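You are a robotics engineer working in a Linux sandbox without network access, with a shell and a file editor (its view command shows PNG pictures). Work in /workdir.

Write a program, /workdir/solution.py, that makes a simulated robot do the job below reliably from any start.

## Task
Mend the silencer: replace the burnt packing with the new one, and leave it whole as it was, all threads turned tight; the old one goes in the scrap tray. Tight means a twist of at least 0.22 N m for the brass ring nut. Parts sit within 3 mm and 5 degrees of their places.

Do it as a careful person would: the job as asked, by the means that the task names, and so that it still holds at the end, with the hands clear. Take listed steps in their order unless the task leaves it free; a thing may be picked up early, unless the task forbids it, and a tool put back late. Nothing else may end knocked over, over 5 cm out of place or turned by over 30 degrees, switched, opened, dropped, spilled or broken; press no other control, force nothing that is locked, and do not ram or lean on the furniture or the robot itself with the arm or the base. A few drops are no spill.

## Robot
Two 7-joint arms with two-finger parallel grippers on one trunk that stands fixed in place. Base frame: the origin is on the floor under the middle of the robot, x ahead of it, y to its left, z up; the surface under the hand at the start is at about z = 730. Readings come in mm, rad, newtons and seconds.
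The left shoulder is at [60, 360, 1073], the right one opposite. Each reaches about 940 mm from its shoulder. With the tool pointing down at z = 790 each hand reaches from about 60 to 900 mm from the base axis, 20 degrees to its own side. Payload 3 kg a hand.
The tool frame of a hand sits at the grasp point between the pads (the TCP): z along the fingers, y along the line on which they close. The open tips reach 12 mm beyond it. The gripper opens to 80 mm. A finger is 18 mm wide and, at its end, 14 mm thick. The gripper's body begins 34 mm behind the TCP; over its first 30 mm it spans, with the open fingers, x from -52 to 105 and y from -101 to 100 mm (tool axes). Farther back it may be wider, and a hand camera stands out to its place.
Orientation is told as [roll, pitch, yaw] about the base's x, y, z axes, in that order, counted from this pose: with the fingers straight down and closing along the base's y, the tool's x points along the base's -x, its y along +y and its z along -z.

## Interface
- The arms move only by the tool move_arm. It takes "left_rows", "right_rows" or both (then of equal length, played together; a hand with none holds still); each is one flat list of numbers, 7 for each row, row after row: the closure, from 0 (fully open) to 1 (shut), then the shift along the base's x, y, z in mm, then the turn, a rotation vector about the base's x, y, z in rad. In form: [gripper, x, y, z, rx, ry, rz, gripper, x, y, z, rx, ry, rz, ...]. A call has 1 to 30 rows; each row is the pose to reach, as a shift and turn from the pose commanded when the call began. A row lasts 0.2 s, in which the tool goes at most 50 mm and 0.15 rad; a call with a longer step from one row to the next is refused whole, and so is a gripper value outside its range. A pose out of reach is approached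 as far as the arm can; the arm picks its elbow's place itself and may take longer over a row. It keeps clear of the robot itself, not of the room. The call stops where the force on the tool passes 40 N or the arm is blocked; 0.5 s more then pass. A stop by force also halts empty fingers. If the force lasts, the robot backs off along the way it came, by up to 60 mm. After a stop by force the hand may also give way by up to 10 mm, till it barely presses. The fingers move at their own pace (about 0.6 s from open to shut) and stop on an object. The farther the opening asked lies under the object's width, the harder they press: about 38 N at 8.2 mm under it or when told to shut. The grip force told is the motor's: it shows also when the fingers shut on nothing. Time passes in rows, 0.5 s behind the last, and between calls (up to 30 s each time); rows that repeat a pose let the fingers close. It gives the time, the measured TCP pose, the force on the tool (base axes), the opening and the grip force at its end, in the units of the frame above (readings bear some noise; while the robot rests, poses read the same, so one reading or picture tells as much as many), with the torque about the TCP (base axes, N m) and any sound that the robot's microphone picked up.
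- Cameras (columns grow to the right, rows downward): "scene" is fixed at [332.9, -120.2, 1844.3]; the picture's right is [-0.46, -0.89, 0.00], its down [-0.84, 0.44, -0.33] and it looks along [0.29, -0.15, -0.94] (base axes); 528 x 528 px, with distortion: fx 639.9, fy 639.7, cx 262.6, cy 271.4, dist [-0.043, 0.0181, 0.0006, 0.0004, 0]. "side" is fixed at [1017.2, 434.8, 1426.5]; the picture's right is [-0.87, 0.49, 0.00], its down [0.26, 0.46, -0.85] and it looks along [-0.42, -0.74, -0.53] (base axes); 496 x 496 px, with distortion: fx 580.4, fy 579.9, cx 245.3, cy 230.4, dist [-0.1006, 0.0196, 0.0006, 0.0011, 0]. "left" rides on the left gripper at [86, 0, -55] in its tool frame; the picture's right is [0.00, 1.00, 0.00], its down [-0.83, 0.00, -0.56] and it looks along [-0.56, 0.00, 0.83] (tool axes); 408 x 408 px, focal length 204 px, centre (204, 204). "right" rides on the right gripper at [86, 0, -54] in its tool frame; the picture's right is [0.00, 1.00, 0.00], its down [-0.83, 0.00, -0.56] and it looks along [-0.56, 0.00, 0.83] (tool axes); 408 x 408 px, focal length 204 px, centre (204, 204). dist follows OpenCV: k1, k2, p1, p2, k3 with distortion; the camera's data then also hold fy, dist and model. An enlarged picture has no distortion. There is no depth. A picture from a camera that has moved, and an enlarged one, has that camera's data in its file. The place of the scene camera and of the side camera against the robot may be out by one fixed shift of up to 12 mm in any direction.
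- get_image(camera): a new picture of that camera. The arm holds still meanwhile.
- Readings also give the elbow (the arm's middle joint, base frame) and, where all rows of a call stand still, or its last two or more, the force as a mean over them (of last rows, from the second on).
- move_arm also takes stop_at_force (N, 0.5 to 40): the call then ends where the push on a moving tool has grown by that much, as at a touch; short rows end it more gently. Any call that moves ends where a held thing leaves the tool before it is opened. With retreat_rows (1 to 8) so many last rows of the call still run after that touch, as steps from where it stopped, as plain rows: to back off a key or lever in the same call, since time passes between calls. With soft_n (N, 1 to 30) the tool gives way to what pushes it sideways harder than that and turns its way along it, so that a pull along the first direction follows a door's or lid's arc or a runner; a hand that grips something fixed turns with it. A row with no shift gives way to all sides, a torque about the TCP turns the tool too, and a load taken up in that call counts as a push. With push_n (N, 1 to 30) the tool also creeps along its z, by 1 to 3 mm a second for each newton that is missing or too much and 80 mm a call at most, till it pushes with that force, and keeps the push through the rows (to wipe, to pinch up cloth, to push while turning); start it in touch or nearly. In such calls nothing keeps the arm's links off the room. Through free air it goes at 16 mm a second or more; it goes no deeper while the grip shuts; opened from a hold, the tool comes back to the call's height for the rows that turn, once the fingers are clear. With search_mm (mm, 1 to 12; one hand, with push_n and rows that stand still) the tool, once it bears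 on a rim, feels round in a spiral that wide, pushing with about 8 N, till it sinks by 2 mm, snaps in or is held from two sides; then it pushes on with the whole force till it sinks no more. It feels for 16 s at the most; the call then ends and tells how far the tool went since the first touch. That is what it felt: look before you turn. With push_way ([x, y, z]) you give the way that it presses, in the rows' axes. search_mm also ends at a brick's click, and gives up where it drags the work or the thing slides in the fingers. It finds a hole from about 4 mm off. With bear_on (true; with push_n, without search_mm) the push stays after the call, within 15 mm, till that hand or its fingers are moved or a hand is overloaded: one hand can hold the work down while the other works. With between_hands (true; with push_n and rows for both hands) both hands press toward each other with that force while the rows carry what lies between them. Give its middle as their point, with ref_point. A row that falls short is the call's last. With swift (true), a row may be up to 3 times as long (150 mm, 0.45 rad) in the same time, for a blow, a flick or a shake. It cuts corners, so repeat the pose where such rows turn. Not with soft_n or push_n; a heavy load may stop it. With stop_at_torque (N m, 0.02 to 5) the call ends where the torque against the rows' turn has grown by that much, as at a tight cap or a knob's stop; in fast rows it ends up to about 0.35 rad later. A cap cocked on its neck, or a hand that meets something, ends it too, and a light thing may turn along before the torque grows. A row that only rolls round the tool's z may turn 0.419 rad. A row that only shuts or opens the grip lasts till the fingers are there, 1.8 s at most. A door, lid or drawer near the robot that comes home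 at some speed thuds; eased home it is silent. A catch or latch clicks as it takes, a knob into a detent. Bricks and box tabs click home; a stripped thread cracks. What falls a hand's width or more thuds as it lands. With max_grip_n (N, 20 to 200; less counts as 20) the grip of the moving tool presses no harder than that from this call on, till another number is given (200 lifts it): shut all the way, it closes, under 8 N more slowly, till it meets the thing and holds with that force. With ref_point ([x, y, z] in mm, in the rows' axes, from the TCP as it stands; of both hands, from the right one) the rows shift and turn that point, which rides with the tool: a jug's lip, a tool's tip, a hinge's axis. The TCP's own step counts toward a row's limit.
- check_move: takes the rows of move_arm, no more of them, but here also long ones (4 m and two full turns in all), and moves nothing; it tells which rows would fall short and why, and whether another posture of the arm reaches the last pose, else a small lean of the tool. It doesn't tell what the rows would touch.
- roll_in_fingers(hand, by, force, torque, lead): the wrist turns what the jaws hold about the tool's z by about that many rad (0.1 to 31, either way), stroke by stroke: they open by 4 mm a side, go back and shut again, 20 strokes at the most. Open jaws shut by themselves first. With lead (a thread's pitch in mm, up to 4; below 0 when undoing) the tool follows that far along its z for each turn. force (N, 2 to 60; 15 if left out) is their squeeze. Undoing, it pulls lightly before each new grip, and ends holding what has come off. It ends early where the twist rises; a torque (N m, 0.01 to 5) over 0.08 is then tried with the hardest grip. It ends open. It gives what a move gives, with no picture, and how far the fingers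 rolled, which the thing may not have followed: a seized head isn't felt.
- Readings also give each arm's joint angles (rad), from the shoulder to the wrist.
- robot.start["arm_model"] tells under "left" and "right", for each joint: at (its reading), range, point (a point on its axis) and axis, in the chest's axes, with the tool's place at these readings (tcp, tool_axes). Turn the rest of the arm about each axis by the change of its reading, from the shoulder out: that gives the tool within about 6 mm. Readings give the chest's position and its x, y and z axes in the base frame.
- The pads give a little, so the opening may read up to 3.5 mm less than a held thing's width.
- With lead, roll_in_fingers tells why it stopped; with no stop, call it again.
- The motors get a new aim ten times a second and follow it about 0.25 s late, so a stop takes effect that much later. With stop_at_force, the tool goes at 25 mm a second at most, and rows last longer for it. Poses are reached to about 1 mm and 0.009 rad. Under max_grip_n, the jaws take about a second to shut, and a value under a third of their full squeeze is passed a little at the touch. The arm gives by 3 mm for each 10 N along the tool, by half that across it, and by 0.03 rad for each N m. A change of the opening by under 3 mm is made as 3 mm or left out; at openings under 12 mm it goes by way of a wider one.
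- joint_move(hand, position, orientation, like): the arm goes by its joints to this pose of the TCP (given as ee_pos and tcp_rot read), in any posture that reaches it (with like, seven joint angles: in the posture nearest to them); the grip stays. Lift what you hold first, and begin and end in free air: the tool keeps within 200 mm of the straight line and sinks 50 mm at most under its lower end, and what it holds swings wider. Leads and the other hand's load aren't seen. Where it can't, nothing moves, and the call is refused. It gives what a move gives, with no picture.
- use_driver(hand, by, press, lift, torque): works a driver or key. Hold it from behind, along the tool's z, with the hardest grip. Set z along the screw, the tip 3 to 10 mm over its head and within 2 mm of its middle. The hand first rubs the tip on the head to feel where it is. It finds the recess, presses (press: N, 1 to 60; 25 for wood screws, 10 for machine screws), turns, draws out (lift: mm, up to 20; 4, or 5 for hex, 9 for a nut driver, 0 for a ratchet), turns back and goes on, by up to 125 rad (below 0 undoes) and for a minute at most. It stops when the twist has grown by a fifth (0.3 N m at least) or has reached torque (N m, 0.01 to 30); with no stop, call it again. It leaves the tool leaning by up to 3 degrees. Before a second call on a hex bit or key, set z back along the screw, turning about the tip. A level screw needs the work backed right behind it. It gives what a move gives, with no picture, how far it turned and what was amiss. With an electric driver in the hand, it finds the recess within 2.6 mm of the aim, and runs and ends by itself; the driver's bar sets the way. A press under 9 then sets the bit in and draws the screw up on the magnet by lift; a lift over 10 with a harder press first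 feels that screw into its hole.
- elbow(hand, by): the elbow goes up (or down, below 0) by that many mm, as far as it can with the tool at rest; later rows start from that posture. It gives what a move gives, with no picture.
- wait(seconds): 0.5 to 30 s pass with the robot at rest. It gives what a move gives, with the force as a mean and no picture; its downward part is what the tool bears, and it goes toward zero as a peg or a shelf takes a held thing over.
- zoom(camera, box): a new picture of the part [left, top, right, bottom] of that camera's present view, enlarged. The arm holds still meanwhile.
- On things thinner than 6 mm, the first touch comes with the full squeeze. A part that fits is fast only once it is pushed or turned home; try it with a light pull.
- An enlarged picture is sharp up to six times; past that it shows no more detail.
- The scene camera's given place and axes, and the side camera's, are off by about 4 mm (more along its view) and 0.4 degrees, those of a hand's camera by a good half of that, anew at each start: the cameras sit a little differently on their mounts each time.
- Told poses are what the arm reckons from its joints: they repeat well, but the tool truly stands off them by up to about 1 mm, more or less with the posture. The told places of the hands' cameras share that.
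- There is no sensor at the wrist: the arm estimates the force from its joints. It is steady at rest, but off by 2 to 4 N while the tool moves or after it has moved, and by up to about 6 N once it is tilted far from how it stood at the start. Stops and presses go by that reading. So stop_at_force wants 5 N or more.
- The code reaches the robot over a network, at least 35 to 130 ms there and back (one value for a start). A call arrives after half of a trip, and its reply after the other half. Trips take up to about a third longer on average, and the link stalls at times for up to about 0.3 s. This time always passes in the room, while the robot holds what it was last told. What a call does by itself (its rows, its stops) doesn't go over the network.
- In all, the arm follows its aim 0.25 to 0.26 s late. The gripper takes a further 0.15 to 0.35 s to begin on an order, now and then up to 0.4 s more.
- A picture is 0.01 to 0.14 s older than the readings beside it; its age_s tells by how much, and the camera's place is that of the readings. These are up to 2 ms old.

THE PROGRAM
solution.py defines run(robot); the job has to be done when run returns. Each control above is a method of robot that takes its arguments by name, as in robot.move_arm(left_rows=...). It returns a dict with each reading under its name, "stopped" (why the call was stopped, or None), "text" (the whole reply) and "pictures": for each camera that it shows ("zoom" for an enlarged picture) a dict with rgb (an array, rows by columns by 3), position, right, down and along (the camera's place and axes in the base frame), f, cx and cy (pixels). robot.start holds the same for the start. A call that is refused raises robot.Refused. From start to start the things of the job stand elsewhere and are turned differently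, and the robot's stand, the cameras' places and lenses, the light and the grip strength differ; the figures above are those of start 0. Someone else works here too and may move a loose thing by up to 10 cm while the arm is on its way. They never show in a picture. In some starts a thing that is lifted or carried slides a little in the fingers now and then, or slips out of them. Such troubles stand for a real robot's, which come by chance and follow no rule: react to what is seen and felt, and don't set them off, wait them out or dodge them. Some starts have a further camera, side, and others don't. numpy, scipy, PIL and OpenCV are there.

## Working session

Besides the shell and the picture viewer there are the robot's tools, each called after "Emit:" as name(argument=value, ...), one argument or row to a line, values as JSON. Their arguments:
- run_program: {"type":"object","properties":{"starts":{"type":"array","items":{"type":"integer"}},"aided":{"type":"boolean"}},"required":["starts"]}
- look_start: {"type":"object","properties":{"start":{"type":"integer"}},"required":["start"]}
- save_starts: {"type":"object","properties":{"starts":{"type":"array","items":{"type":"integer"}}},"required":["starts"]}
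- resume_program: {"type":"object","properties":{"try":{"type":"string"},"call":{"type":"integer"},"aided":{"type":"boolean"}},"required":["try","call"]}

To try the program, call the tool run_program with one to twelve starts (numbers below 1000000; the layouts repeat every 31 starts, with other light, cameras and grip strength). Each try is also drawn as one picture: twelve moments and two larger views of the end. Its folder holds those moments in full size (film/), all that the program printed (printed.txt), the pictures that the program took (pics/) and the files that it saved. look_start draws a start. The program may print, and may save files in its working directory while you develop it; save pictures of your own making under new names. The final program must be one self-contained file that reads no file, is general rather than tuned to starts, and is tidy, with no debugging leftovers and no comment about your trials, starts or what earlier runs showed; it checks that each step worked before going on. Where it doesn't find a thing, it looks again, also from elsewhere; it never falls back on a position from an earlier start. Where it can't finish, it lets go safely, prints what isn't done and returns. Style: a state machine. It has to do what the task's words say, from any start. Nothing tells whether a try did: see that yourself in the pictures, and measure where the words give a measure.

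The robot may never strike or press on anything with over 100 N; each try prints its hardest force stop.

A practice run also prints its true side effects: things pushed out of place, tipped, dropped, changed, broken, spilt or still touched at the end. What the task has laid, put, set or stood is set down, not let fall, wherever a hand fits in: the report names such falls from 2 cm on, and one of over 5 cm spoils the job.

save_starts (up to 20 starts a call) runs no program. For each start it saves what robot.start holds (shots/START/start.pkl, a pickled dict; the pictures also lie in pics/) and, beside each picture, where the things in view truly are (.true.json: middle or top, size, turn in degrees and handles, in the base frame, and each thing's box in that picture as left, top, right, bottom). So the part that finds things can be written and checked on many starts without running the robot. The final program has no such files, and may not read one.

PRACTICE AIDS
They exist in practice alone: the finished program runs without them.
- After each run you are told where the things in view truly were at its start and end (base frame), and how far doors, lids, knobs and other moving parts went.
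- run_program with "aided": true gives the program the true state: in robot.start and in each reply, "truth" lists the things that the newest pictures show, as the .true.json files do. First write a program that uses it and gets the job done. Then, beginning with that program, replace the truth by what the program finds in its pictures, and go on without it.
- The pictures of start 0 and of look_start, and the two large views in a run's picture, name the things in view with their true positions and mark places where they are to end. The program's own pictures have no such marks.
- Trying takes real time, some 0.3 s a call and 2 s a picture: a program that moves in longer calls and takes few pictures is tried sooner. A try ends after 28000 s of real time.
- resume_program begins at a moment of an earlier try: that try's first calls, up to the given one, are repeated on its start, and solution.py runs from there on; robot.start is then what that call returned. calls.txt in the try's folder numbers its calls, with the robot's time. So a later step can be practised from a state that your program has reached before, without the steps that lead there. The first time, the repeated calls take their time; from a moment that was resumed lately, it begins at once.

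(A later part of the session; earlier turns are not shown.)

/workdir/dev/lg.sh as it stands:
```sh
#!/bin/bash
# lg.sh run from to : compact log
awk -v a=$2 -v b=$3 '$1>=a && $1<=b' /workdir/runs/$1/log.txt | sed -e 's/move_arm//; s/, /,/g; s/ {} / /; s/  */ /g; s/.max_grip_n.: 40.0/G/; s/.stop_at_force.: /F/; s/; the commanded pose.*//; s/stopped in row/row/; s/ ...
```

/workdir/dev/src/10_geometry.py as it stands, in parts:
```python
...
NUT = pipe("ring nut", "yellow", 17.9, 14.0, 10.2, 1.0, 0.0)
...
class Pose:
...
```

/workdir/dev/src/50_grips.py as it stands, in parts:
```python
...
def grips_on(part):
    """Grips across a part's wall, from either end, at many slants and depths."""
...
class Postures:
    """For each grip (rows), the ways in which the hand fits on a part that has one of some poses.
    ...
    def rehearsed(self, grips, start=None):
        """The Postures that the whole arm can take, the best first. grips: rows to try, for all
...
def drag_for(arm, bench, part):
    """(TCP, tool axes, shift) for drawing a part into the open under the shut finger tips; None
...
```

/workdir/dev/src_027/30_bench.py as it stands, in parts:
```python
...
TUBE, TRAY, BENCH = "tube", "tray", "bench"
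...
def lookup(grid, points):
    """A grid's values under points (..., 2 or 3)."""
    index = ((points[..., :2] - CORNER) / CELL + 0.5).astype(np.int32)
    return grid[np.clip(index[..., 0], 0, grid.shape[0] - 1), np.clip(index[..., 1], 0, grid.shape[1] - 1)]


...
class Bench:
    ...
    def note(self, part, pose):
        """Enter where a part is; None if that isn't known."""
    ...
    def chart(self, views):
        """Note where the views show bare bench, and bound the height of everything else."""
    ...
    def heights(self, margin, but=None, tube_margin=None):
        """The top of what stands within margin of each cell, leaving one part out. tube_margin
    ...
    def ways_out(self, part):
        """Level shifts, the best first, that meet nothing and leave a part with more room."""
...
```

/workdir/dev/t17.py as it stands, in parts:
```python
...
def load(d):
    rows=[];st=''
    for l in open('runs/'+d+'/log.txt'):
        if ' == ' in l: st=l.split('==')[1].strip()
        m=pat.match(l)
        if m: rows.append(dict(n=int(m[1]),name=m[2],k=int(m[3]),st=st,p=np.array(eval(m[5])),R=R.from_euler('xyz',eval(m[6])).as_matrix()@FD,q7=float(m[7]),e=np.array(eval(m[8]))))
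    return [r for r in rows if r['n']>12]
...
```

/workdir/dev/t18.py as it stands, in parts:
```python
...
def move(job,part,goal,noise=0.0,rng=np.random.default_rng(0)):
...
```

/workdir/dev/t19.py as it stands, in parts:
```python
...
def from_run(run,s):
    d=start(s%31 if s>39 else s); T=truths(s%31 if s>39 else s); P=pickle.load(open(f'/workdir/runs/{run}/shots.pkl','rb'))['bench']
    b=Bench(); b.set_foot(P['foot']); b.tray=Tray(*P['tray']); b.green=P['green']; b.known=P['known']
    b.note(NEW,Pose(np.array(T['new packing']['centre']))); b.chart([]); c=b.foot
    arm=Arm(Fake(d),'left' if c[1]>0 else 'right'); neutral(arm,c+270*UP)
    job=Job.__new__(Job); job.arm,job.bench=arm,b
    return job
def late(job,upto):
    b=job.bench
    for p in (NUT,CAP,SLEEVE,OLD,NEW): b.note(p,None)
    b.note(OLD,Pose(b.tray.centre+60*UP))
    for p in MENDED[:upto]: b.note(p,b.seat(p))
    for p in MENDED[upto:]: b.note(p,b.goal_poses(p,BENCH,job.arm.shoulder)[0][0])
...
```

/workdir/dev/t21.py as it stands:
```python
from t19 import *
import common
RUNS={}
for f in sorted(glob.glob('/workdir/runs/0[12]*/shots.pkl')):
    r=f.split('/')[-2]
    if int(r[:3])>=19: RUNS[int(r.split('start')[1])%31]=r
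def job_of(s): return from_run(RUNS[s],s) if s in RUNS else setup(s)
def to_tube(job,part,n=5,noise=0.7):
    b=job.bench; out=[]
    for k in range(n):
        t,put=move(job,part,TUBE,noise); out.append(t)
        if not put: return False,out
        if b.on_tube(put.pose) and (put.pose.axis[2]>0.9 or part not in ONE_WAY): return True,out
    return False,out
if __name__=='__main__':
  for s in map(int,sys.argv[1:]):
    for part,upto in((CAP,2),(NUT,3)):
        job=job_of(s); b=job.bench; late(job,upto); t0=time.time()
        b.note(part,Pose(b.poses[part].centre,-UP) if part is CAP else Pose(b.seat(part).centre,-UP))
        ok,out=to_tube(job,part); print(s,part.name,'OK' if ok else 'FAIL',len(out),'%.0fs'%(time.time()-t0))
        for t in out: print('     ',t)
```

```bash
cd /workdir; dev/lg.sh 029_start24 33 62 260
```

```text
33 60s 3 [759.8,-303.6,924.6] [-0.002,0.005,-0.934] F [1.7,-1.7,1.2] w 57.6 q7 0.934 el [309.0,-317.0,1280.0] 
34 61s 3 [758.9,-303.8,924.4] [-0.002,0.005,-0.934] F [1.6,-1.7,0.8] w 57.6 q7 0.934 el [308.0,-317.0,1280.0] 
35 115s roll_in_fingers 0 {'hand': 'right','by': -12.566370614359172,'force': 30,'lead': -1.5} [760.0,-304.9,927.6] [0.003,0.003,2.205] F [1.5,-1.1,0.8] w 54.6 q7 -1.979 el [314.0,-384.0,1277.0] ['fingers rolled: -12.566','strokes: 5']
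36 121s 27 [759.3,-304.2,930.9] [0.0,0.004,-0.93] F [1.1,-1.0,0.6] w 54.6 q7 0.941 el [307.0,-320.0,1283.0] 
37 122s 3 [759.4,-304.0,927.1] [0.0,0.004,-0.93] F [1.3,-0.8,1.3] w 54.6 q7 0.941 el [308.0,-320.0,1282.0] 
38 177s roll_in_fingers 0 {'hand': 'right','by': -12.566370614359172,'force': 30,'lead': -1.5} [760.1,-304.7,930.3] [0.002,0.007,2.208] F [1.6,-0.2,0.5] w 53.4 q7 -1.977 el [313.0,-384.0,1279.0] ['fingers rolled: -12.566','strokes: 5']
39 183s 27 [759.1,-304.0,933.4] [0.0,0.003,-0.934] F [0.8,0.2,-1.2] w 53.4 q7 0.946 el [306.0,-321.0,1284.0] 
40 184s 3 [759.2,-304.0,929.6] [0.0,0.004,-0.932] F [0.5,-0.3,-1.0] w 53.4 q7 0.944 el [307.0,-320.0,1283.0] 
41 228s roll_in_fingers 0 {'hand': 'right','by': -12.566370614359172,'force': 30,'lead': -1.5} [760.1,-304.5,931.7] [0.0,0.004,0.857] F [1.3,-0.9,0.8] w 53.4 q7 -0.721 el [310.0,-357.0,1283.0] it turns too hard,or the strokes slip,at about 0.76 N m ['fingers r
42 232s 16 [759.6,-304.2,928.6] [0.004,0.003,-0.93] F [1.2,-1.1,0.9] w 53.4 q7 0.942 el [308.0,-321.0,1282.0] 
43 233s 3 [759.7,-304.2,924.7] [0.004,0.003,-0.93] F [0.7,-0.6,1.0] w 53.4 q7 0.942 el [309.0,-321.0,1281.0] 
44 248s roll_in_fingers 0 {'hand': 'right','by': -12.566370614359172,'force': 45,'lead': -1.5} [749.6,-293.0,926.6] [0.002,0.0,2.283] F [-7.7,-0.9,2.5] w 31.8 q7 -2.025 el [309.0,-386.0,1283.0] the force on the tool passed its limit at 40 N (the readings are f
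44 248s !! unscrew the force on the tool passed its limit at 40 N (the readings are from after the stop)
44 248s == lift ring nut bench
45 250s 9 {F25.0} [745.0,-283.0,929.9] [0.006,-0.009,2.294] F [0.5,-1.4,-0.5] w 0.0 q7 -2.023 el [307.0,-383.0,1286.0] row 4: the held thing left the tool
45 250s !! setback the ring nut slipped out of the fingers
45 250s == recover ring nut bench
46 252s wait 0 {'seconds': 1.5} [745.5,-282.6,930.2] [0.005,-0.009,2.29] F [1.6,-1.3,-0.2] w 0.0 q7 -2.021 el [307.0,-383.0,1286.0] 
47 254s 8 [745.2,-283.0,979.9] [0.005,-0.009,2.29] F [0.9,-0.9,0.8] w 0.0 q7 -2.039 el [294.0,-380.0,1300.0] 
48 256s 1 {G} [745.2,-283.0,980.0] [0.005,-0.009,2.29] F [1.0,-0.9,0.8] w 79.8 q7 -2.039 el [294.0,-380.0,1300.0] 
48 256s == straighten ring nut bench
49 261s 22 [686.9,-270.8,1000.5] [-0.002,-0.002,-0.203] F [0.9,-0.1,-0.2] w 79.8 q7 0.363 el [237.0,-341.0,1347.0] 
50 262s elbow 0 {'hand': 'right','by': 150} [686.9,-270.8,1000.4] [-0.002,-0.002,-0.201] F [0.8,-0.2,-0.1] w 79.8 q7 0.363 el [237.0,-341.0,1347.0] ['right hand out of reach,approached as far as the arm can: row 1']
50 262s !! straighten ['right hand out of reach,approached as far as the arm can: row 1']
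50 262s == decide ring nut bench
50 262s == search ring nut bench
51 263s 3 [681.1,-285.2,1004.1] [-0.001,-0.002,-0.236] F [1.1,-0.3,-0.4] w 79.8 q7 0.372 el [230.0,-344.0,1351.0] 
53 263s fit ring nut sup 0.94 n 163 [758.3,-304.1,924.7] lean 0.2 ERR [-1.7,0.9,0.7] 0 tint 1.00
53 263s fit ring nut sup 0.94 n 163 [758.3,-304.1,924.7] lean 0.0 ERR [-1.7,0.9,0.7] 0 tint 1.00
54 263s == decide ring nut bench
54 263s == unscrew ring nut bench
55 266s 8 [758.8,-303.9,959.7] [0.0,0.003,-0.935] F [1.0,-1.4,1.0] w 79.8 q7 0.995 el [300.0,-335.0,1293.0] 
56 267s 1 {G} [758.8,-303.9,959.7] [0.0,0.003,-0.935] F [1.0,-1.3,1.0] w 57.6 q7 0.995 el [300.0,-335.0,1293.0] 
57 271s 15 {F7.0} [758.9,-304.0,927.5] [0.0,0.003,-0.935] F [2.1,-0.3,1.3] w 57.6 q7 0.993 el [309.0,-334.0,1283.0] 
58 272s 3 [759.0,-304.1,924.9] [0.0,0.003,-0.935] F [1.8,0.2,1.4] w 57.6 q7 0.993 el [310.0,-334.0,1282.0] 
59 282s roll_in_fingers 0 {'hand': 'right','by': -12.566370614359172,'force': 30,'lead': -1.5} [760.9,-304.4,930.5] [0.002,0.0,-2.504] F [2.1,-1.9,-2.5] w 34.8 q7 -3.4 el [318.0,-433.0,1259.0] it has come off its thread and is still held ['fingers rolled: -4.7
59 282s == lift ring nut bench
60 285s 8 {F25.0} [760.9,-304.2,959.8] [0.002,0.0,-2.504] F [1.4,-2.8,-2.2] w 34.8 q7 -3.414 el [311.0,-430.0,1269.0] 
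61 285s fit ring nut sup 0.97 n 117 [759.2,-304.1,959.1] lean 0.3 ERR [-0.8,0.9,0.1] 0 tint 1.00
61 285s fit ring nut sup 0.95 n 119 [759.4,-303.9,959.3] lean 0.0 ERR [-0.6,1.1,0.3] 0 tint 1.00
61 285s == carry ring nut bench
```

```bash
cd /workdir; grep -E "^(35|38|41|44|45|59) " runs/029_start24/log.txt | cut -c1-700; grep -E "^ *(41|44)\b" runs/029_start24/calls.txt | cut -c1-900; grep -h "roll_in" runs/0[12]*/log.txt | grep "'by': -" | sed 's/.*\] \(.*\)\[.fingers rolled.*/\1/' | cut -c1-100 | sort | uniq -c | sort -rn
```

```text
35 115s    roll_in_fingers 0 {'hand': 'right', 'by': -12.566370614359172, 'force': 30, 'lead': -1.5} [760.0, -304.9, 927.6] [0.003, 0.003, 2.205] F [1.5, -1.1, 0.8] w 54.6 q7 -1.979 el [314.0, -384.0, 1277.0]  ['fingers rolled: -12.566', 'strokes: 5']
38 177s    roll_in_fingers 0 {'hand': 'right', 'by': -12.566370614359172, 'force': 30, 'lead': -1.5} [760.1, -304.7, 930.3] [0.002, 0.007, 2.208] F [1.6, -0.2, 0.5] w 53.4 q7 -1.977 el [313.0, -384.0, 1279.0]  ['fingers rolled: -12.566', 'strokes: 5']
41 228s    roll_in_fingers 0 {'hand': 'right', 'by': -12.566370614359172, 'force': 30, 'lead': -1.5} [760.1, -304.5, 931.7] [0.0, 0.004, 0.857] F [1.3, -0.9, 0.8] w 53.4 q7 -0.721 el [310.0, -357.0, 1283.0] it turns too hard, or the strokes slip, at about 0.76 N m ['fingers rolled: -5.742', 'strokes: 5', 'stopped: it turns too hard, or the strokes slip, at about 0.76 N m']
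44 248s    roll_in_fingers 0 {'hand': 'right', 'by': -12.566370614359172, 'force': 45, 'lead': -1.5} [749.6, -293.0, 926.6] [0.002, 0.0, 2.283] F [-7.7, -0.9, 2.5] w 31.8 q7 -2.025 el [309.0, -386.0, 1283.0] the force on the tool passed its limit at 40 N (the readings are from after the stop); the commanded pose is now the measured one ['fingers rolled: -3.107', 'strokes: 3']
44 248s !! unscrew the force on the tool passed its limit at 40 N (the readings are from after the stop); the commanded pose is n
44 248s == lift ring nut bench
45 250s    move_arm 9 {'stop_at_force': 25.0} [745.0, -283.0, 929.9] [0.006, -0.009, 2.294] F [0.5, -1.4, -0.5] w 0.0 q7 -2.023 el [307.0, -383.0, 1286.0] stopped in row 4 (right hand): the held thing left the tool; the commanded pose is now the measured one 
45 250s !! setback the ring nut slipped out of the fingers
45 250s == recover ring nut bench
59 282s    roll_in_fingers 0 {'hand': 'right', 'by': -12.566370614359172, 'force': 30, 'lead': -1.5} [760.9, -304.4, 930.5] [0.002, 0.0, -2.504] F [2.1, -1.9, -2.5] w 34.8 q7 -3.4 el [318.0, -433.0, 1259.0] it has come off its thread and is still held ['fingers rolled: -4.712', 'strokes: 2']
59 282s == lift ring nut bench
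41 227.9 s roll_in_fingers
44 248.5 s roll_in_fingers
     98  
     65 it has come off its thread and is still held 
      3 the grip shut on nothing 
      1 w 53.6  
      1 w 53.5  
      1 w 34.5 the arm was blocked; the commanded pose is now the measured one 
      1 the force on the tool passed its limit at 40 N (the readings are from after the stop); the commanded
      1 it turns too hard, or the strokes slip, at about 0.76 N m 
```

```bash
cd /workdir; dev/lg.sh 029_start28 40 100 200 | head -120
```

```text
40 196s 7 {F25.0} [760.8,-303.9,959.2] [0.004,0.002,-2.508] F [2.9,-1.8,-1.1] w 34.6 q7 -3.445 el [310.0,-419.0,1275.0] 
41 196s fit ring nut sup 0.91 n 115 [759.0,-303.6,954.7] lean 0.3 ERR [-1.0,0.4,0.7] 0 tint 1.00
41 196s fit ring nut sup 0.91 n 116 [758.7,-303.8,954.5] lean 0.0 ERR [-1.3,0.2,0.5] 0 tint 1.00
41 196s == carry ring nut bench
43 196s !! INJECT ring nut carry from [739.0,-364.0,944.0]
43 202s 30 [739.0,-363.9,943.6] [0.005,0.005,2.201] F [0.1,-0.8,-0.5] w 0.0 q7 -2.054 el [290.0,-407.0,1300.0] INJECTED DROP 
43 202s !! SLID brass ring nut [-1.0,-0.0,5.0] [230.0,263.0,198.0] at [ 662. -706. 748.] tilt 90 carry
43 202s !! setback the arm was stopped: INJECTED DROP
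43 202s == recover ring nut bench
44 205s wait 0 {'seconds': 1.5} [739.0,-363.9,943.6] [0.005,0.005,2.201] F [0.0,-0.7,-0.6] w 0.0 q7 -2.054 el [290.0,-407.0,1300.0] 
45 207s 8 [739.0,-362.9,992.9] [0.005,0.005,2.201] F [1.2,-1.1,-1.0] w 0.0 q7 -2.072 el [277.0,-402.0,1314.0] 
46 208s 1 {G} [738.6,-363.5,993.3] [0.003,0.004,2.201] F [0.8,-0.8,-1.1] w 80.2 q7 -2.073 el [276.0,-403.0,1314.0] 
46 208s == straighten ring nut bench
47 213s 22 [682.5,-340.7,1000.2] [-0.004,-0.004,-0.375] F [1.0,-0.3,-0.2] w 80.2 q7 0.424 el [230.0,-359.0,1352.0] 
48 214s elbow 0 {'hand': 'right','by': 150} [682.6,-340.7,1000.2] [-0.004,-0.004,-0.373] F [1.1,-0.3,-0.4] w 80.2 q7 0.424 el [230.0,-359.0,1352.0] ['right hand out of reach,approached as far as the a
48 214s !! straighten ['right hand out of reach,approached as far as the arm can: row 1']
48 214s == decide ring nut bench
48 214s == search ring nut bench
49 216s 5 [646.6,-325.6,1080.2] [-0.002,0.0,-0.382] F [1.0,-0.7,1.1] w 80.2 q7 0.449 el [177.0,-355.0,1378.0] 
50 216s fit ring nut sup 0.76 n 120 [648.2,-322.6,751.0] lean 90.3 ERR [-13.8,383.4,3.0] 90 tint 1.00
50 216s fit ring nut sup 0.57 n 120 [608.9,-309.6,750.9] lean 90.1 ERR [-53.1,396.4,2.9] 90 tint 1.00
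50 216s fit ring nut sup 0.65 n 120 [632.0,-317.7,750.8] lean 90.2 ERR [-30.0,388.3,2.8] 90 tint 1.00
50 216s fit ring nut sup 0.58 n 120 [620.3,-313.6,750.8] lean 90.5 ERR [-41.7,392.4,2.8] 90 tint 1.00
50 216s fit ring nut sup 0.56 n 120 [595.4,-306.7,750.9] lean 90.0 ERR [-66.6,399.3,2.9] 90 tint 0.96
50 216s fit ring nut sup 0.53 n 122 [583.0,-303.6,751.5] lean 89.9 ERR [-79.0,402.4,3.5] 90 tint 0.90
51 220s 3 [648.3,-322.5,1064.0] [-0.002,0.0,-0.374] F [0.8,-1.5,0.8] w 80.2 q7 0.447 el [183.0,-355.0,1375.0] 
52 227s 30 {F7.0} [648.2,-322.1,915.2] [-0.002,0.0,-0.374] F [1.7,0.1,1.6] w 80.2 q7 0.461 el [239.0,-355.0,1346.0] 
53 231s 17 {F7.0} [648.2,-322.0,840.3] [-0.002,0.0,-0.374] F [0.8,-2.0,0.8] w 80.2 q7 0.471 el [277.0,-354.0,1317.0] 
55 231s fit ring nut sup 0.47 n 112 [618.5,-310.5,753.0] lean 94.6 ERR [-43.5,395.5,5.0] 90 tint 1.00
56 231s fit ring nut sup 0.56 n 136 [629.9,-314.4,751.6] lean 95.1 ERR [-32.1,391.6,3.6] 90 tint 1.00
57 231s fit ring nut sup 0.49 n 114 [608.1,-307.5,753.4] lean 95.3 ERR [-53.9,398.5,5.4] 90 tint 1.00
58 231s fit ring nut sup 0.44 n 112 [691.5,-310.9,753.2] lean 47.5 ERR [29.5,395.1,5.2] 90 tint 1.00
59 231s fit ring nut sup 0.28 n 112 [663.9,-299.2,752.1] lean 55.6 ERR [1.9,406.8,4.1] 90 tint 1.00
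60 231s fit ring nut sup 0.38 n 112 [685.2,-298.8,747.6] lean 54.1 ERR [23.2,407.2,-0.4] 90 tint 1.00
61 236s 4 [632.4,-318.5,892.0] [-0.002,0.0,-0.374] F [1.8,-3.3,-0.7] w 80.2 q7 0.471 el [240.0,-353.0,1345.0] 
62 239s 13 {F7.0} [631.9,-318.4,839.9] [-0.002,0.0,-0.374] F [1.4,-0.6,0.5] w 80.2 q7 0.478 el [268.0,-352.0,1325.0] 
64 239s fit ring nut sup 0.27 n 112 [635.0,-316.3,750.8] lean 93.0 ERR [-27.0,389.7,2.8] 90 tint 1.00
65 239s fit ring nut sup 0.50 n 112 [614.9,-309.2,755.4] lean 94.1 ERR [-47.1,396.8,7.4] 90 tint 1.00
66 239s fit ring nut sup 0.49 n 110 [605.2,-306.3,755.0] lean 94.6 ERR [-56.8,399.7,7.0] 90 tint 1.00
67 239s fit ring nut sup 0.50 n 112 [669.7,-300.5,750.9] lean 49.7 ERR [7.7,405.5,2.9] 90 tint 1.00
68 239s fit ring nut sup 0.28 n 173 [679.2,-312.4,759.6] lean 60.1 ERR [17.2,393.6,11.6] 90 tint 1.00
69 239s fit ring nut sup 0.34 n 116 [645.1,-318.9,754.2] lean 85.3 ERR [-16.9,387.1,6.2] 90 tint 1.00
70 245s 4 [608.6,-310.2,892.5] [-0.002,0.0,-0.382] F [0.7,-1.1,0.2] w 80.2 q7 0.496 el [224.0,-351.0,1355.0] 
71 248s 13 {F7.0} [608.3,-309.7,840.5] [-0.002,0.0,-0.382] F [1.5,-1.1,-0.4] w 80.2 q7 0.506 el [255.0,-349.0,1335.0] 
73 248s fit ring nut sup 0.28 n 112 [620.2,-312.1,752.1] lean 95.1 ERR [-41.8,393.9,4.1] 90 tint 1.00
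74 248s fit ring nut sup 0.46 n 112 [578.6,-298.9,749.6] lean 95.0 ERR [-83.4,407.1,1.6] 90 tint 1.00
75 248s fit ring nut sup 0.44 n 112 [592.0,-302.9,751.7] lean 95.2 ERR [-70.0,403.1,3.7] 90 tint 1.00
76 248s fit ring nut sup 0.32 n 134 [632.6,-316.0,751.9] lean 84.6 ERR [-29.4,390.0,3.9] 90 tint 1.00
77 248s fit ring nut sup 0.25 n 112 [644.5,-319.0,754.8] lean 84.3 ERR [-17.5,387.0,6.8] 90 tint 1.00
78 248s fit ring nut sup 0.28 n 136 [617.6,-311.3,753.8] lean 82.6 ERR [-44.4,394.7,5.8] 90 tint 0.99
79 256s 17 [330.2,-200.1,1179.5] [0.0,0.003,-0.002] F [-0.5,-1.7,0.6] w 80.2 q7 0.38 el [-110.0,-388.0,1351.0] 
80 256s fit ring nut sup 0.47 n 120 [644.4,-216.6,752.3] lean 89.7 ERR [-17.6,489.4,4.3] 90 tint 1.00
80 256s fit ring nut sup 0.52 n 134 [656.3,-220.2,752.2] lean 89.2 ERR [-5.7,485.8,4.2] 90 tint 1.00
80 256s fit ring nut sup 0.47 n 120 [629.4,-212.2,752.6] lean 89.7 ERR [-32.6,493.8,4.6] 90 tint 0.99
80 256s fit ring nut sup 0.68 n 120 [640.5,-324.5,751.9] lean 90.1 ERR [-21.5,381.5,3.9] 90 tint 1.00
80 256s fit ring nut sup 0.51 n 136 [668.5,-223.9,752.3] lean 88.5 ERR [6.5,482.1,4.3] 90 tint 1.00
80 256s fit ring nut sup 0.47 n 120 [616.7,-208.3,752.3] lean 90.1 ERR [-45.3,497.7,4.3] 90 tint 0.95
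81 262s 16 [656.8,-222.0,892.3] [0.002,0.0,-0.073] F [1.6,-1.6,0.1] w 80.2 q7 0.36 el [263.0,-331.0,1327.0] 
82 266s 13 {F7.0} [656.2,-222.3,839.8] [0.003,0.0,-0.073] F [0.9,-1.2,0.0] w 80.2 q7 0.374 el [287.0,-328.0,1305.0] 
84 266s fit ring nut sup 0.36 n 112 [634.8,-211.5,749.2] lean 82.9 ERR [-27.2,494.5,1.2] 90 tint 1.00
85 266s fit ring nut sup 0.59 n 110 [616.0,-205.1,748.1] lean 78.8 ERR [-46.0,500.9,0.1] 90 tint 1.00
86 266s fit ring nut sup 0.30 n 112 [645.1,-214.1,748.8] lean 80.0 ERR [-16.9,491.9,0.8] 90 tint 1.00
87 266s fit ring nut sup 0.40 n 112 [640.0,-212.3,751.6] lean 78.8 ERR [-22.0,493.7,3.6] 90 tint 0.71
88 266s fit ring nut sup 0.46 n 112 [656.5,-218.5,751.4] lean 78.6 ERR [-5.5,487.5,3.4] 90 tint 1.00
89 266s fit ring nut sup 0.49 n 110 [628.8,-210.0,752.7] lean 78.7 ERR [-33.2,496.0,4.7] 90 tint 1.00
90 272s 5 [628.0,-214.5,892.5] [-0.002,0.002,-0.051] F [1.7,-1.3,-0.2] w 80.2 q7 0.363 el [246.0,-329.0,1339.0] 
91 275s 13 {F7.0} [628.1,-214.1,840.3] [-0.002,0.002,-0.051] F [0.4,0.0,-1.9] w 80.2 q7 0.38 el [273.0,-325.0,1318.0] 
93 275s fit ring nut sup 0.55 n 112 [606.6,-202.2,750.0] lean 77.9 ERR [-55.4,503.8,2.0] 90 tint 1.00
94 275s fit ring nut sup 0.41 n 120 [635.1,-211.2,752.2] lean 77.9 ERR [-26.9,494.8,4.2] 90 tint 1.00
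95 275s fit ring nut sup 0.46 n 112 [663.6,-219.9,752.2] lean 77.6 ERR [1.6,486.1,4.2] 90 tint 0.91
96 275s fit ring nut sup 0.21 n 173 [642.3,-232.7,750.1] lean 60.7 ERR [-19.7,473.3,2.1] 90 tint 0.85
97 275s fit ring nut sup 0.28 n 136 [620.0,-252.9,757.9] lean 61.4 ERR [-42.0,453.1,9.9] 90 tint 1.00
98 275s fit ring nut sup 0.19 n 171 [634.6,-255.9,751.4] lean 35.1 ERR [-27.4,450.1,3.4] 90 tint 0.85
99 275s fit ring nut sup 0.80 n 134 [651.4,-301.3,754.7] lean 90.2 ERR [-10.6,404.7,6.7] 90 tint 1.00
99 275s fit ring nut sup 0.83 n 126 [652.0,-284.9,754.4] lean 89.4 ERR [-10.0,421.1,6.4] 90 tint 0.98
99 275s fit ring nut sup 0.79 n 134 [651.4,-307.4,750.5] lean 89.9 ERR [-10.6,398.6,2.5] 90 tint 1.00
99 275s fit ring nut sup 0.84 n 120 [653.1,-262.7,750.0] lean 88.6 ERR [-8.9,443.3,2.0] 90 tint 1.00
99 275s fit ring nut sup 0.84 n 177 [714.5,-262.6,753.2] lean 98.0 ERR [52.5,443.4,5.2] 90 tint 0.50
99 275s fit ring nut sup 0.53 n 128 [559.9,-233.6,747.5] lean 92.7 ERR [-102.1,472.4,-0.5] 90 tint 0.94
100 284s 5 [652.1,-266.3,892.1] [0.0,0.004,-0.206] F [1.5,-1.9,0.3] w 80.2 q7 0.403 el [256.0,-341.0,1333.0] 
```

```bash
cd /workdir; dev/lg.sh 029_start28 328 400 200
```

```text
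328 708s 3 [758.5,-305.1,959.8] [0.0,0.005,0.076] F [0.1,-2.1,-3.7] w 56.2 q7 0.045 el [302.0,-354.0,1292.0] 
328 708s == set_down end cap tube
329 714s 22 {F7.0} [758.0,-305.5,910.9] [0.0,0.005,0.076] F [-0.2,-1.8,-2.9] w 56.2 q7 0.049 el [315.0,-354.0,1277.0] 
329 714s == release end cap tube
330 715s 1 {G} [758.0,-305.5,911.0] [0.0,0.005,0.076] F [-0.2,-1.9,-2.0] w 79.4 q7 0.049 el [315.0,-354.0,1277.0] 
330 715s SLID blue end cap [-2.0,0.0,3.0] [-2.0,0.0,11.0] at [ 760. -305. 900.] tilt 0 release
331 717s 8 [757.7,-305.6,961.3] [0.0,0.005,0.076] F [0.9,-0.7,-1.6] w 79.4 q7 0.044 el [301.0,-354.0,1293.0] 
332 717s fit end cap sup 0.96 n 119 [758.9,-304.1,900.4] lean 0.5 ERR [-1.1,0.9,0.4] 0 tint 1.00
332 717s fit end cap sup 0.45 n 220 [759.0,-304.1,901.5] lean 177.4 ERR [-1.0,0.9,1.5] 0 tint 1.00
332 717s fit end cap sup 0.92 n 131 [758.8,-304.1,900.5] lean 0.0 ERR [-1.2,0.9,0.5] 0 tint 1.00
332 717s == straighten end cap tube
332 717s == decide end cap tube
332 717s == reach ring nut tube
332 717s !! make_room ring nut
332 717s == make_room ring nut tube
334 722s 1 {G} [757.7,-305.6,961.2] [0.0,0.005,0.076] F [0.8,-0.6,-1.6] w 0.0 q7 0.044 el [301.0,-354.0,1293.0] 
335 726s 15 [660.1,-706.3,896.0] [0.0,-0.494,-1.311] F [-0.4,-1.4,-0.9] w 0.0 q7 1.157 el [297.0,-409.0,1293.0] 
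336 730s 21 {F7.0} [660.1,-706.3,802.3] [-0.002,-0.494,-1.309] F [0.2,-3.4,-1.3] w 0.0 q7 1.208 el [336.0,-415.0,1239.0] 
337 736s 25 {F6.0} [660.8,-706.6,779.9] [-0.002,-0.494,-1.309] F [0.0,-2.7,-1.0] w 0.0 q7 1.218 el [344.0,-417.0,1224.0] row 23: TOUCH
338 742s 30 {'push_n': 7.0,'push_way': [0,0,-1]} [660.5,-656.0,745.3] [0.0,-0.494,-1.311] F [-3.1,-1.0,6.7] w 0.0 q7 1.318 el [356.0,-386.0,1209.0] 
338 742s !! MOVED brass ring nut [ 663. -707. 747.] [ 664. -696. 748.] tilt 90 make_room tcp [661.0,-707.0,780.0]
339 744s 8 [660.0,-655.7,791.6] [0.0,-0.494,-1.311] F [0.2,-1.6,-1.1] w 0.0 q7 1.285 el [339.0,-382.0,1242.0] 
340 746s 1 {G} [660.1,-655.7,791.6] [0.0,-0.494,-1.309] F [0.2,-1.6,-1.3] w 80.2 q7 1.285 el [339.0,-382.0,1242.0] 
340 746s == decide ring nut tube
340 746s == search ring nut tube
341 749s 13 [600.6,-572.4,1076.6] [0.0,-0.004,-0.941] F [0.6,-0.2,0.2] w 80.2 q7 0.548 el [166.0,-394.0,1380.0] 
342 749s fit ring nut sup 0.92 n 177 [661.5,-696.1,750.0] lean 88.2 ERR [-2.5,-0.1,2.0] 90 tint 0.95
342 749s fit ring nut sup 0.84 n 93 [684.9,-316.6,753.1] lean 87.1 ERR [20.9,379.4,5.1] 90 tint 0.75
342 749s fit ring nut sup 0.75 n 96 [676.0,-326.1,752.1] lean 86.4 ERR [12.0,369.9,4.1] 90 tint 0.73
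342 749s fit ring nut sup 0.80 n 120 [665.3,-699.9,747.2] lean 88.4 ERR [1.3,-3.9,-0.8] 90 tint 0.85
342 749s fit ring nut sup 0.74 n 120 [657.6,-684.9,749.9] lean 89.2 ERR [-6.4,11.1,1.9] 90 tint 0.65
342 749s fit ring nut sup 0.93 n 177 [662.0,-696.2,748.8] lean 88.0 ERR [-2.0,-0.2,0.8] 90 tint 0.95
343 753s 5 [608.8,-599.8,983.2] [0.002,-0.003,-0.958] F [1.7,-1.0,0.5] w 80.2 q7 0.49 el [210.0,-406.0,1359.0] 
344 759s 30 {F7.0} [608.8,-599.6,837.4] [0.002,-0.003,-0.958] F [2.6,-1.2,-0.7] w 80.2 q7 0.424 el [277.0,-420.0,1310.0] 
345 760s 3 {F7.0} [609.0,-599.5,832.8] [0.002,-0.003,-0.958] F [1.2,-1.0,-0.9] w 80.2 q7 0.422 el [279.0,-421.0,1308.0] 
347 760s fit ring nut sup 0.86 n 173 [662.4,-695.8,748.3] lean 90.0 ERR [-1.6,0.2,0.3] 90 tint 0.94
348 764s 13 [578.7,-571.1,888.4] [0.0,0.002,0.217] F [1.5,-1.4,-1.4] w 80.2 q7 -0.623 el [223.0,-420.0,1350.0] 
349 768s 14 {F7.0} [578.8,-571.5,832.6] [0.0,0.002,0.217] F [0.0,-0.3,-0.5] w 80.2 q7 -0.632 el [253.0,-431.0,1327.0] 
350 768s fit ring nut sup 0.82 n 173 [661.8,-695.7,748.8] lean 90.2 ERR [-2.2,0.3,0.8] 90 tint 1.00
351 773s 22 [595.3,-596.7,888.8] [-0.002,0.0,-2.18] F [-0.4,-1.6,-1.1] w 80.2 q7 1.592 el [252.0,-393.0,1335.0] 
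352 776s 14 {F7.0} [595.6,-596.7,832.9] [-0.002,0.0,-2.178] F [0.6,-1.9,-0.8] w 80.2 q7 1.541 el [281.0,-397.0,1310.0] 
353 776s fit ring nut sup 0.84 n 173 [662.3,-695.5,748.5] lean 89.8 ERR [-1.7,0.5,0.5] 90 tint 0.85
354 776s == decide ring nut tube
354 776s == reach ring nut tube
354 776s !! make_room ring nut
354 776s == make_room ring nut tube
356 782s 1 {G} [595.6,-596.6,832.9] [-0.002,0.0,-2.178] F [0.6,-1.8,-0.9] w 0.0 q7 1.541 el [281.0,-397.0,1310.0] 
357 785s 12 [662.6,-697.8,891.9] [-0.002,-0.499,-1.307] F [-0.4,-1.7,-1.2] w 0.0 q7 1.121 el [303.0,-394.0,1288.0] 
358 790s 21 {F7.0} [662.5,-698.1,797.0] [-0.002,-0.499,-1.307] F [-0.9,-0.6,-0.7] w 0.0 q7 1.164 el [342.0,-401.0,1233.0] 
359 794s 25 {F6.0} [663.3,-697.4,779.9] [-0.002,-0.499,-1.307] F [0.0,-0.9,-0.7] w 0.0 q7 1.173 el [348.0,-402.0,1221.0] row 18: TOUCH
360 801s 30 {'push_n': 7.0,'push_way': [0,0,-1]} [662.8,-657.6,745.1] [0.002,-0.501,-1.311] F [-3.4,-0.9,7.1] w 0.0 q7 1.251 el [359.0,-378.0,1204.0] 
360 801s !! MOVED brass ring nut [ 663. -695. 747.] [ 665. -690. 747.] tilt 90 make_room tcp [663.0,-697.0,780.0]
361 803s 8 [662.3,-657.9,791.4] [0.002,-0.501,-1.309] F [-1.8,-1.4,-1.5] w 0.0 q7 1.22 el [342.0,-374.0,1237.0] 
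362 805s 1 {G} [662.3,-657.9,791.3] [0.002,-0.501,-1.309] F [-1.7,-1.4,-1.5] w 80.2 q7 1.22 el [342.0,-374.0,1236.0] 
362 805s == decide ring nut tube
362 805s == search ring nut tube
363 808s 13 [603.4,-575.1,1077.1] [-0.002,0.0,-0.942] F [1.2,-1.8,-0.2] w 80.2 q7 0.539 el [171.0,-393.0,1378.0] 
364 808s fit ring nut sup 0.97 n 177 [663.4,-689.3,747.5] lean 85.8 ERR [-1.6,0.7,0.5] 90 tint 0.98
364 808s fit ring nut sup 0.76 n 177 [660.2,-679.0,749.4] lean 86.6 ERR [-4.8,11.0,2.4] 90 tint 0.65
364 808s fit ring nut sup 0.57 n 134 [671.0,-699.5,747.5] lean 86.8 ERR [6.0,-9.5,0.5] 90 tint 0.56
364 808s fit ring nut sup 0.85 n 120 [664.3,-687.4,748.8] lean 86.9 ERR [-0.7,2.6,1.8] 90 tint 0.95
364 808s fit ring nut sup 0.66 n 177 [664.4,-700.1,748.8] lean 84.6 ERR [-0.6,-10.1,1.8] 90 tint 0.60
365 812s 5 [607.4,-607.2,968.9] [0.002,-0.003,-0.969] F [1.1,-1.0,0.1] w 80.2 q7 0.464 el [219.0,-404.0,1355.0] 
366 818s 30 {F7.0} [607.5,-607.5,832.8] [0.002,-0.003,-0.969] F [1.2,-1.4,1.0] w 80.2 q7 0.389 el [282.0,-417.0,1306.0] 
368 818s fit ring nut sup 0.86 n 173 [663.7,-689.5,747.9] lean 89.9 ERR [-1.3,0.5,0.9] 90 tint 1.00
369 822s 13 [556.8,-532.9,888.8] [-0.003,-0.002,0.225] F [1.6,-2.6,-2.0] w 80.2 q7 -0.59 el [204.0,-402.0,1363.0] 
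370 825s 14 {F7.0} [556.7,-532.6,832.5] [-0.002,-0.002,0.225] F [1.1,-0.7,-0.8] w 80.2 q7 -0.609 el [240.0,-410.0,1341.0] 
371 825s fit ring nut sup 0.84 n 152 [663.3,-689.9,748.1] lean 90.1 ERR [-1.7,0.1,1.1] 90 tint 1.00
372 831s 22 [613.3,-615.6,888.8] [-0.003,0.002,-2.169] F [-0.2,-0.1,-2.4] w 80.2 q7 1.534 el [270.0,-394.0,1321.0] 
373 834s 14 {F7.0} [612.7,-615.4,832.8] [-0.002,0.002,-2.169] F [0.9,-2.6,-1.6] w 80.2 q7 1.489 el [295.0,-399.0,1296.0] 
374 834s fit ring nut sup 0.82 n 173 [663.8,-689.2,748.1] lean 89.7 ERR [-1.2,0.8,1.1] 90 tint 0.86
375 834s == decide ring nut tube
375 834s == reach ring nut tube
375 834s !! make_room ring nut
375 834s == make_room ring nut tube
377 839s 1 {G} [612.7,-615.4,832.8] [-0.002,0.002,-2.169] F [0.9,-2.6,-1.5] w 0.0 q7 1.489 el [295.0,-399.0,1296.0] 
378 841s 7 [662.2,-695.4,890.3] [-0.002,-0.253,-1.834] F [-0.1,-0.7,-0.1] w 0.0 q7 1.342 el [315.0,-406.0,1272.0] 
379 846s 21 {F7.0} [661.9,-695.1,796.0] [-0.002,-0.253,-1.834] F [0.7,0.3,1.5] w 0.0 q7 1.346 el [344.0,-415.0,1224.0] 
380 850s 25 {F6.0} [662.6,-695.4,778.8] [-0.002,-0.252,-1.834] F [0.4,-0.8,0.6] w 0.0 q7 1.347 el [349.0,-417.0,1213.0] row 19: TOUCH
381 857s 30 {'push_n': 7.0,'push_way': [0,0,-1]} [663.1,-659.7,776.1] [0.005,-0.255,-1.836] F [0.6,-0.2,7.1] w 0.0 q7 1.398 el [348.0,-398.0,1222.0] 
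381 857s !! MOVED brass ring nut [ 665. -690. 747.] [ 663. -675. 748.] tilt 96 make_room tcp [663.0,-695.0,779.0]
382 859s 8 [661.9,-660.3,821.8] [-0.001,-0.253,-1.834] F [-0.1,-2.2,0.1] w 0.0 q7 1.391 el [333.0,-394.0,1249.0] 
382 859s !! MOVED brass ring nut [ 663. -675. 748.] [ 657. -655. 748.] tilt 90 make_room tcp [663.0,-660.0,776.0]
383 861s 1 {G} [661.9,-660.3,821.8] [-0.002,-0.253,-1.831] F [-0.7,-1.1,0.2] w 79.4 q7 1.388 el [333.0,-394.0,1249.0] 
383 861s == decide ring nut tube
383 861s == search ring nut tube
384 864s 14 [603.1,-574.4,1076.2] [-0.009,0.002,-0.932] F [1.9,-1.0,-1.7] w 79.4 q7 0.531 el [172.0,-393.0,1378.0] 
385 864s fit ring nut sup 0.90 n 154 [655.9,-654.3,748.1] lean 87.2 ERR [-1.1,0.7,0.1] 90 tint 0.97
385 864s fit ring nut sup 0.73 n 104 [683.6,-317.7,752.3] lean 85.9 ERR [26.6,337.3,4.3] 90 tint 0.75
385 864s fit ring nut sup 0.73 n 117 [676.7,-324.8,752.9] lean 84.9 ERR [19.7,330.2,4.9] 90 tint 0.76
385 864s fit ring nut sup 0.84 n 164 [657.9,-658.7,745.1] lean 86.1 ERR [0.9,-3.7,-2.9] 90 tint 0.95
385 864s fit ring nut sup 0.81 n 170 [653.0,-643.4,749.2] lean 86.4 ERR [-4.0,11.6,1.2] 90 tint 0.65
385 864s fit ring nut sup 0.37 n 177 [668.7,-655.5,736.6] lean 0.9 ERR [11.7,-0.5,-11.4] 90 tint 0.60
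386 868s 6 [620.2,-605.6,961.9] [-0.009,0.005,-0.941] F [1.3,0.2,-2.1] w 79.4 q7 0.44 el [233.0,-404.0,1347.0] 
387 875s 29 {F7.0} [620.4,-605.5,831.9] [-0.009,0.005,-0.941] F [-0.1,-1.0,0.4] w 79.4 q7 0.377 el [290.0,-415.0,1299.0] 
389 875s fit ring nut sup 0.85 n 171 [655.4,-654.7,748.6] lean 89.8 ERR [-1.6,0.3,0.6] 90 tint 1.00
390 878s 13 [607.6,-590.4,888.5] [-0.003,0.007,0.257] F [1.1,-2.6,-1.1] w 79.4 q7 -0.688 el [244.0,-425.0,1335.0] 
391 882s 14 {F7.0} [607.7,-590.0,832.2] [-0.003,0.007,0.255] F [1.2,-1.0,-2.2] w 79.4 q7 -0.696 el [271.0,-434.0,1311.0] 
392 882s fit ring nut sup 0.83 n 165 [655.9,-654.9,748.0] lean 90.2 ERR [-1.1,0.1,0.0] 90 tint 1.00
393 887s 22 [619.3,-606.1,888.3] [-0.005,0.007,-2.14] F [0.5,-3.0,-1.0] w 79.4 q7 1.506 el [273.0,-388.0,1319.0] 
394 891s 14 {F7.0} [619.3,-606.6,831.5] [-0.005,0.007,-2.14] F [0.7,0.3,-1.5] w 79.4 q7 1.459 el [299.0,-392.0,1294.0] 
395 891s fit ring nut sup 0.86 n 171 [655.9,-654.6,748.6] lean 89.8 ERR [-1.1,0.4,0.6] 90 tint 0.85
396 891s == decide ring nut tube
396 891s == reach ring nut tube
396 891s !! make_room ring nut
396 891s == make_room ring nut tube
396 891s == give_up ring nut tube
397 896s 1 {G} [619.3,-606.6,831.6] [-0.005,0.007,-2.14] F [0.7,0.3,-1.7] w 79.4 q7 1.459 el [299.0,-392.0,1294.0] 
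398 898s 8 [619.0,-606.3,881.6] [-0.005,0.007,-2.14] F [0.1,-0.8,-1.1] w 79.4 q7 1.499 el [276.0,-389.0,1317.0] 
399 904s 24 [328.8,-200.3,1175.8] [0.0,0.002,0.002] F [1.1,-1.2,-1.9] w 79.4 q7 0.59 el [-71.0,-464.0,1353.0] 
```

View /workdir/runs/029_start28/film.png

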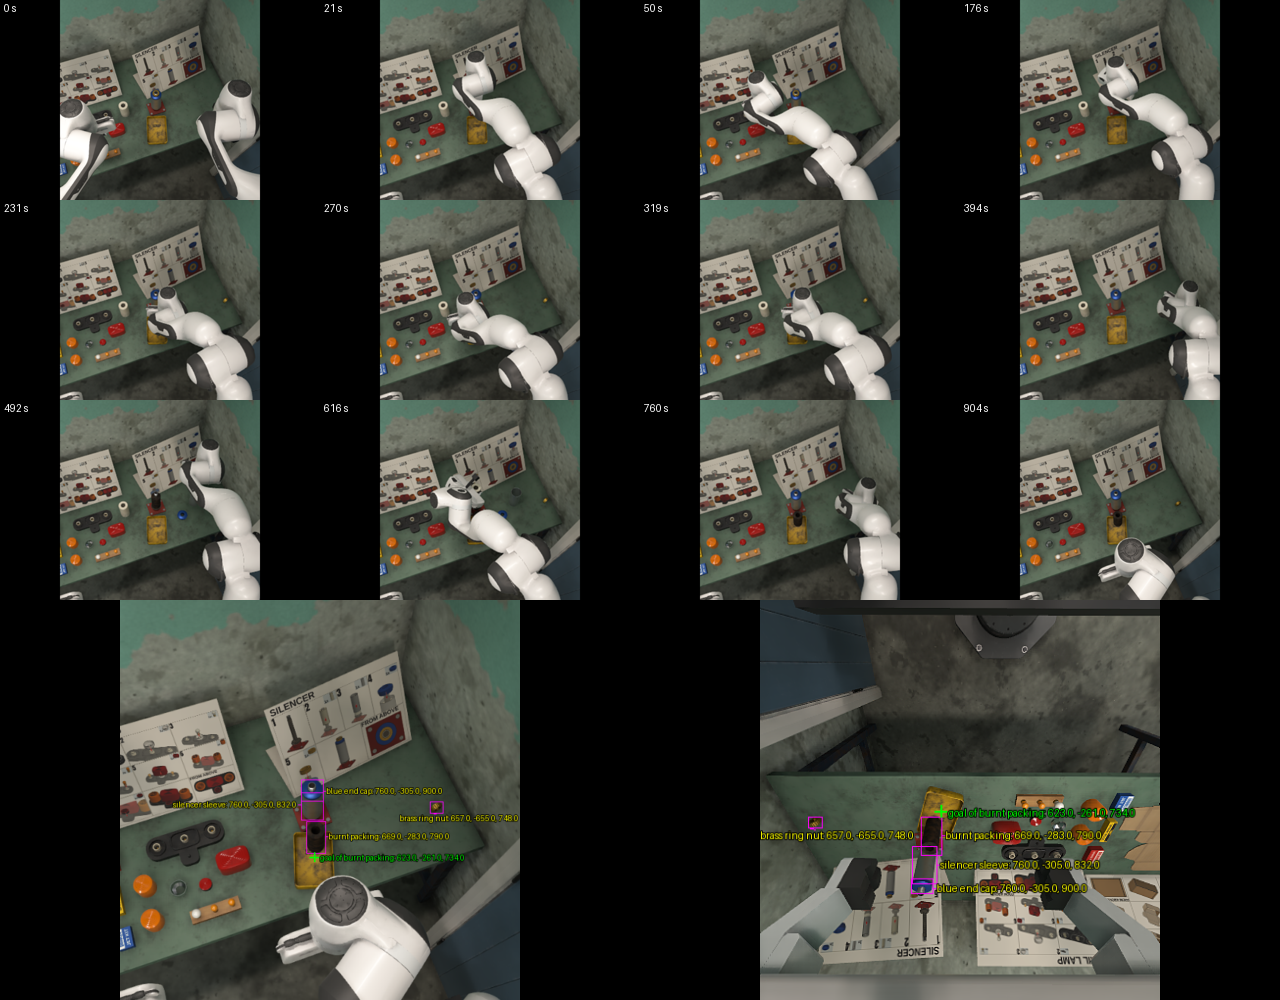

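```bash
cd /workdir/dev; cat > t25.py <<'E'
from t21 import *
run='029_start28'
job=from_run(run,28); b=job.bench; arm=job.arm; late(job,3)
P=pickle.load(open(f'/workdir/runs/{run}/shots.pkl','rb')); f=P['fits'][-1]; print(f['found'])
part=NUT; pose=Pose(*f['found']); b.note(part,pose); b.chart([]); G=grips_on(part)
for snug in (False,True):
    S=Postures(arm,b,part,G,[(pose,0)],snug=snug)
    print('snug',snug,'finite',np.isfinite(S.costs).sum(),'rehearsed',sum(len(S.rehearsed(g)) for g in range(len(G.costs))))
print(move(job,NUT,TUBE)[0])
print(b.ways_out(part)[:5], lookup(b.inland,pose.centre))
print(drag_for(arm,b,part))
h=b.heights(0)-730
print([int(lookup(h,np.array([657,y]))) for y in range(-640,-800,-10)])
im=np.clip(h*0.8,0,255).astype(np.uint8); im=np.dstack([im,np.maximum(im,b.green*60).astype(np.uint8),im])[::-1,::-1]; cv2.imwrite('t.png',cv2.resize(im,None,fx=2,fy=2,interpolation=0))
E
python3 t25.py
```

```text
(array([ 655.92621234, -654.63126302,  748.63556751]), array([0.97641769, 0.21584792, 0.00426308]))
snug False finite 16 rehearsed 0
snug True finite 76 rehearsed 0
NO TAKE
[] 84.0
None
[36, 36, 36, 36, 0, 0, 0, 0, 0, 0, 0, 12, 48, 96, 132, 168]
```

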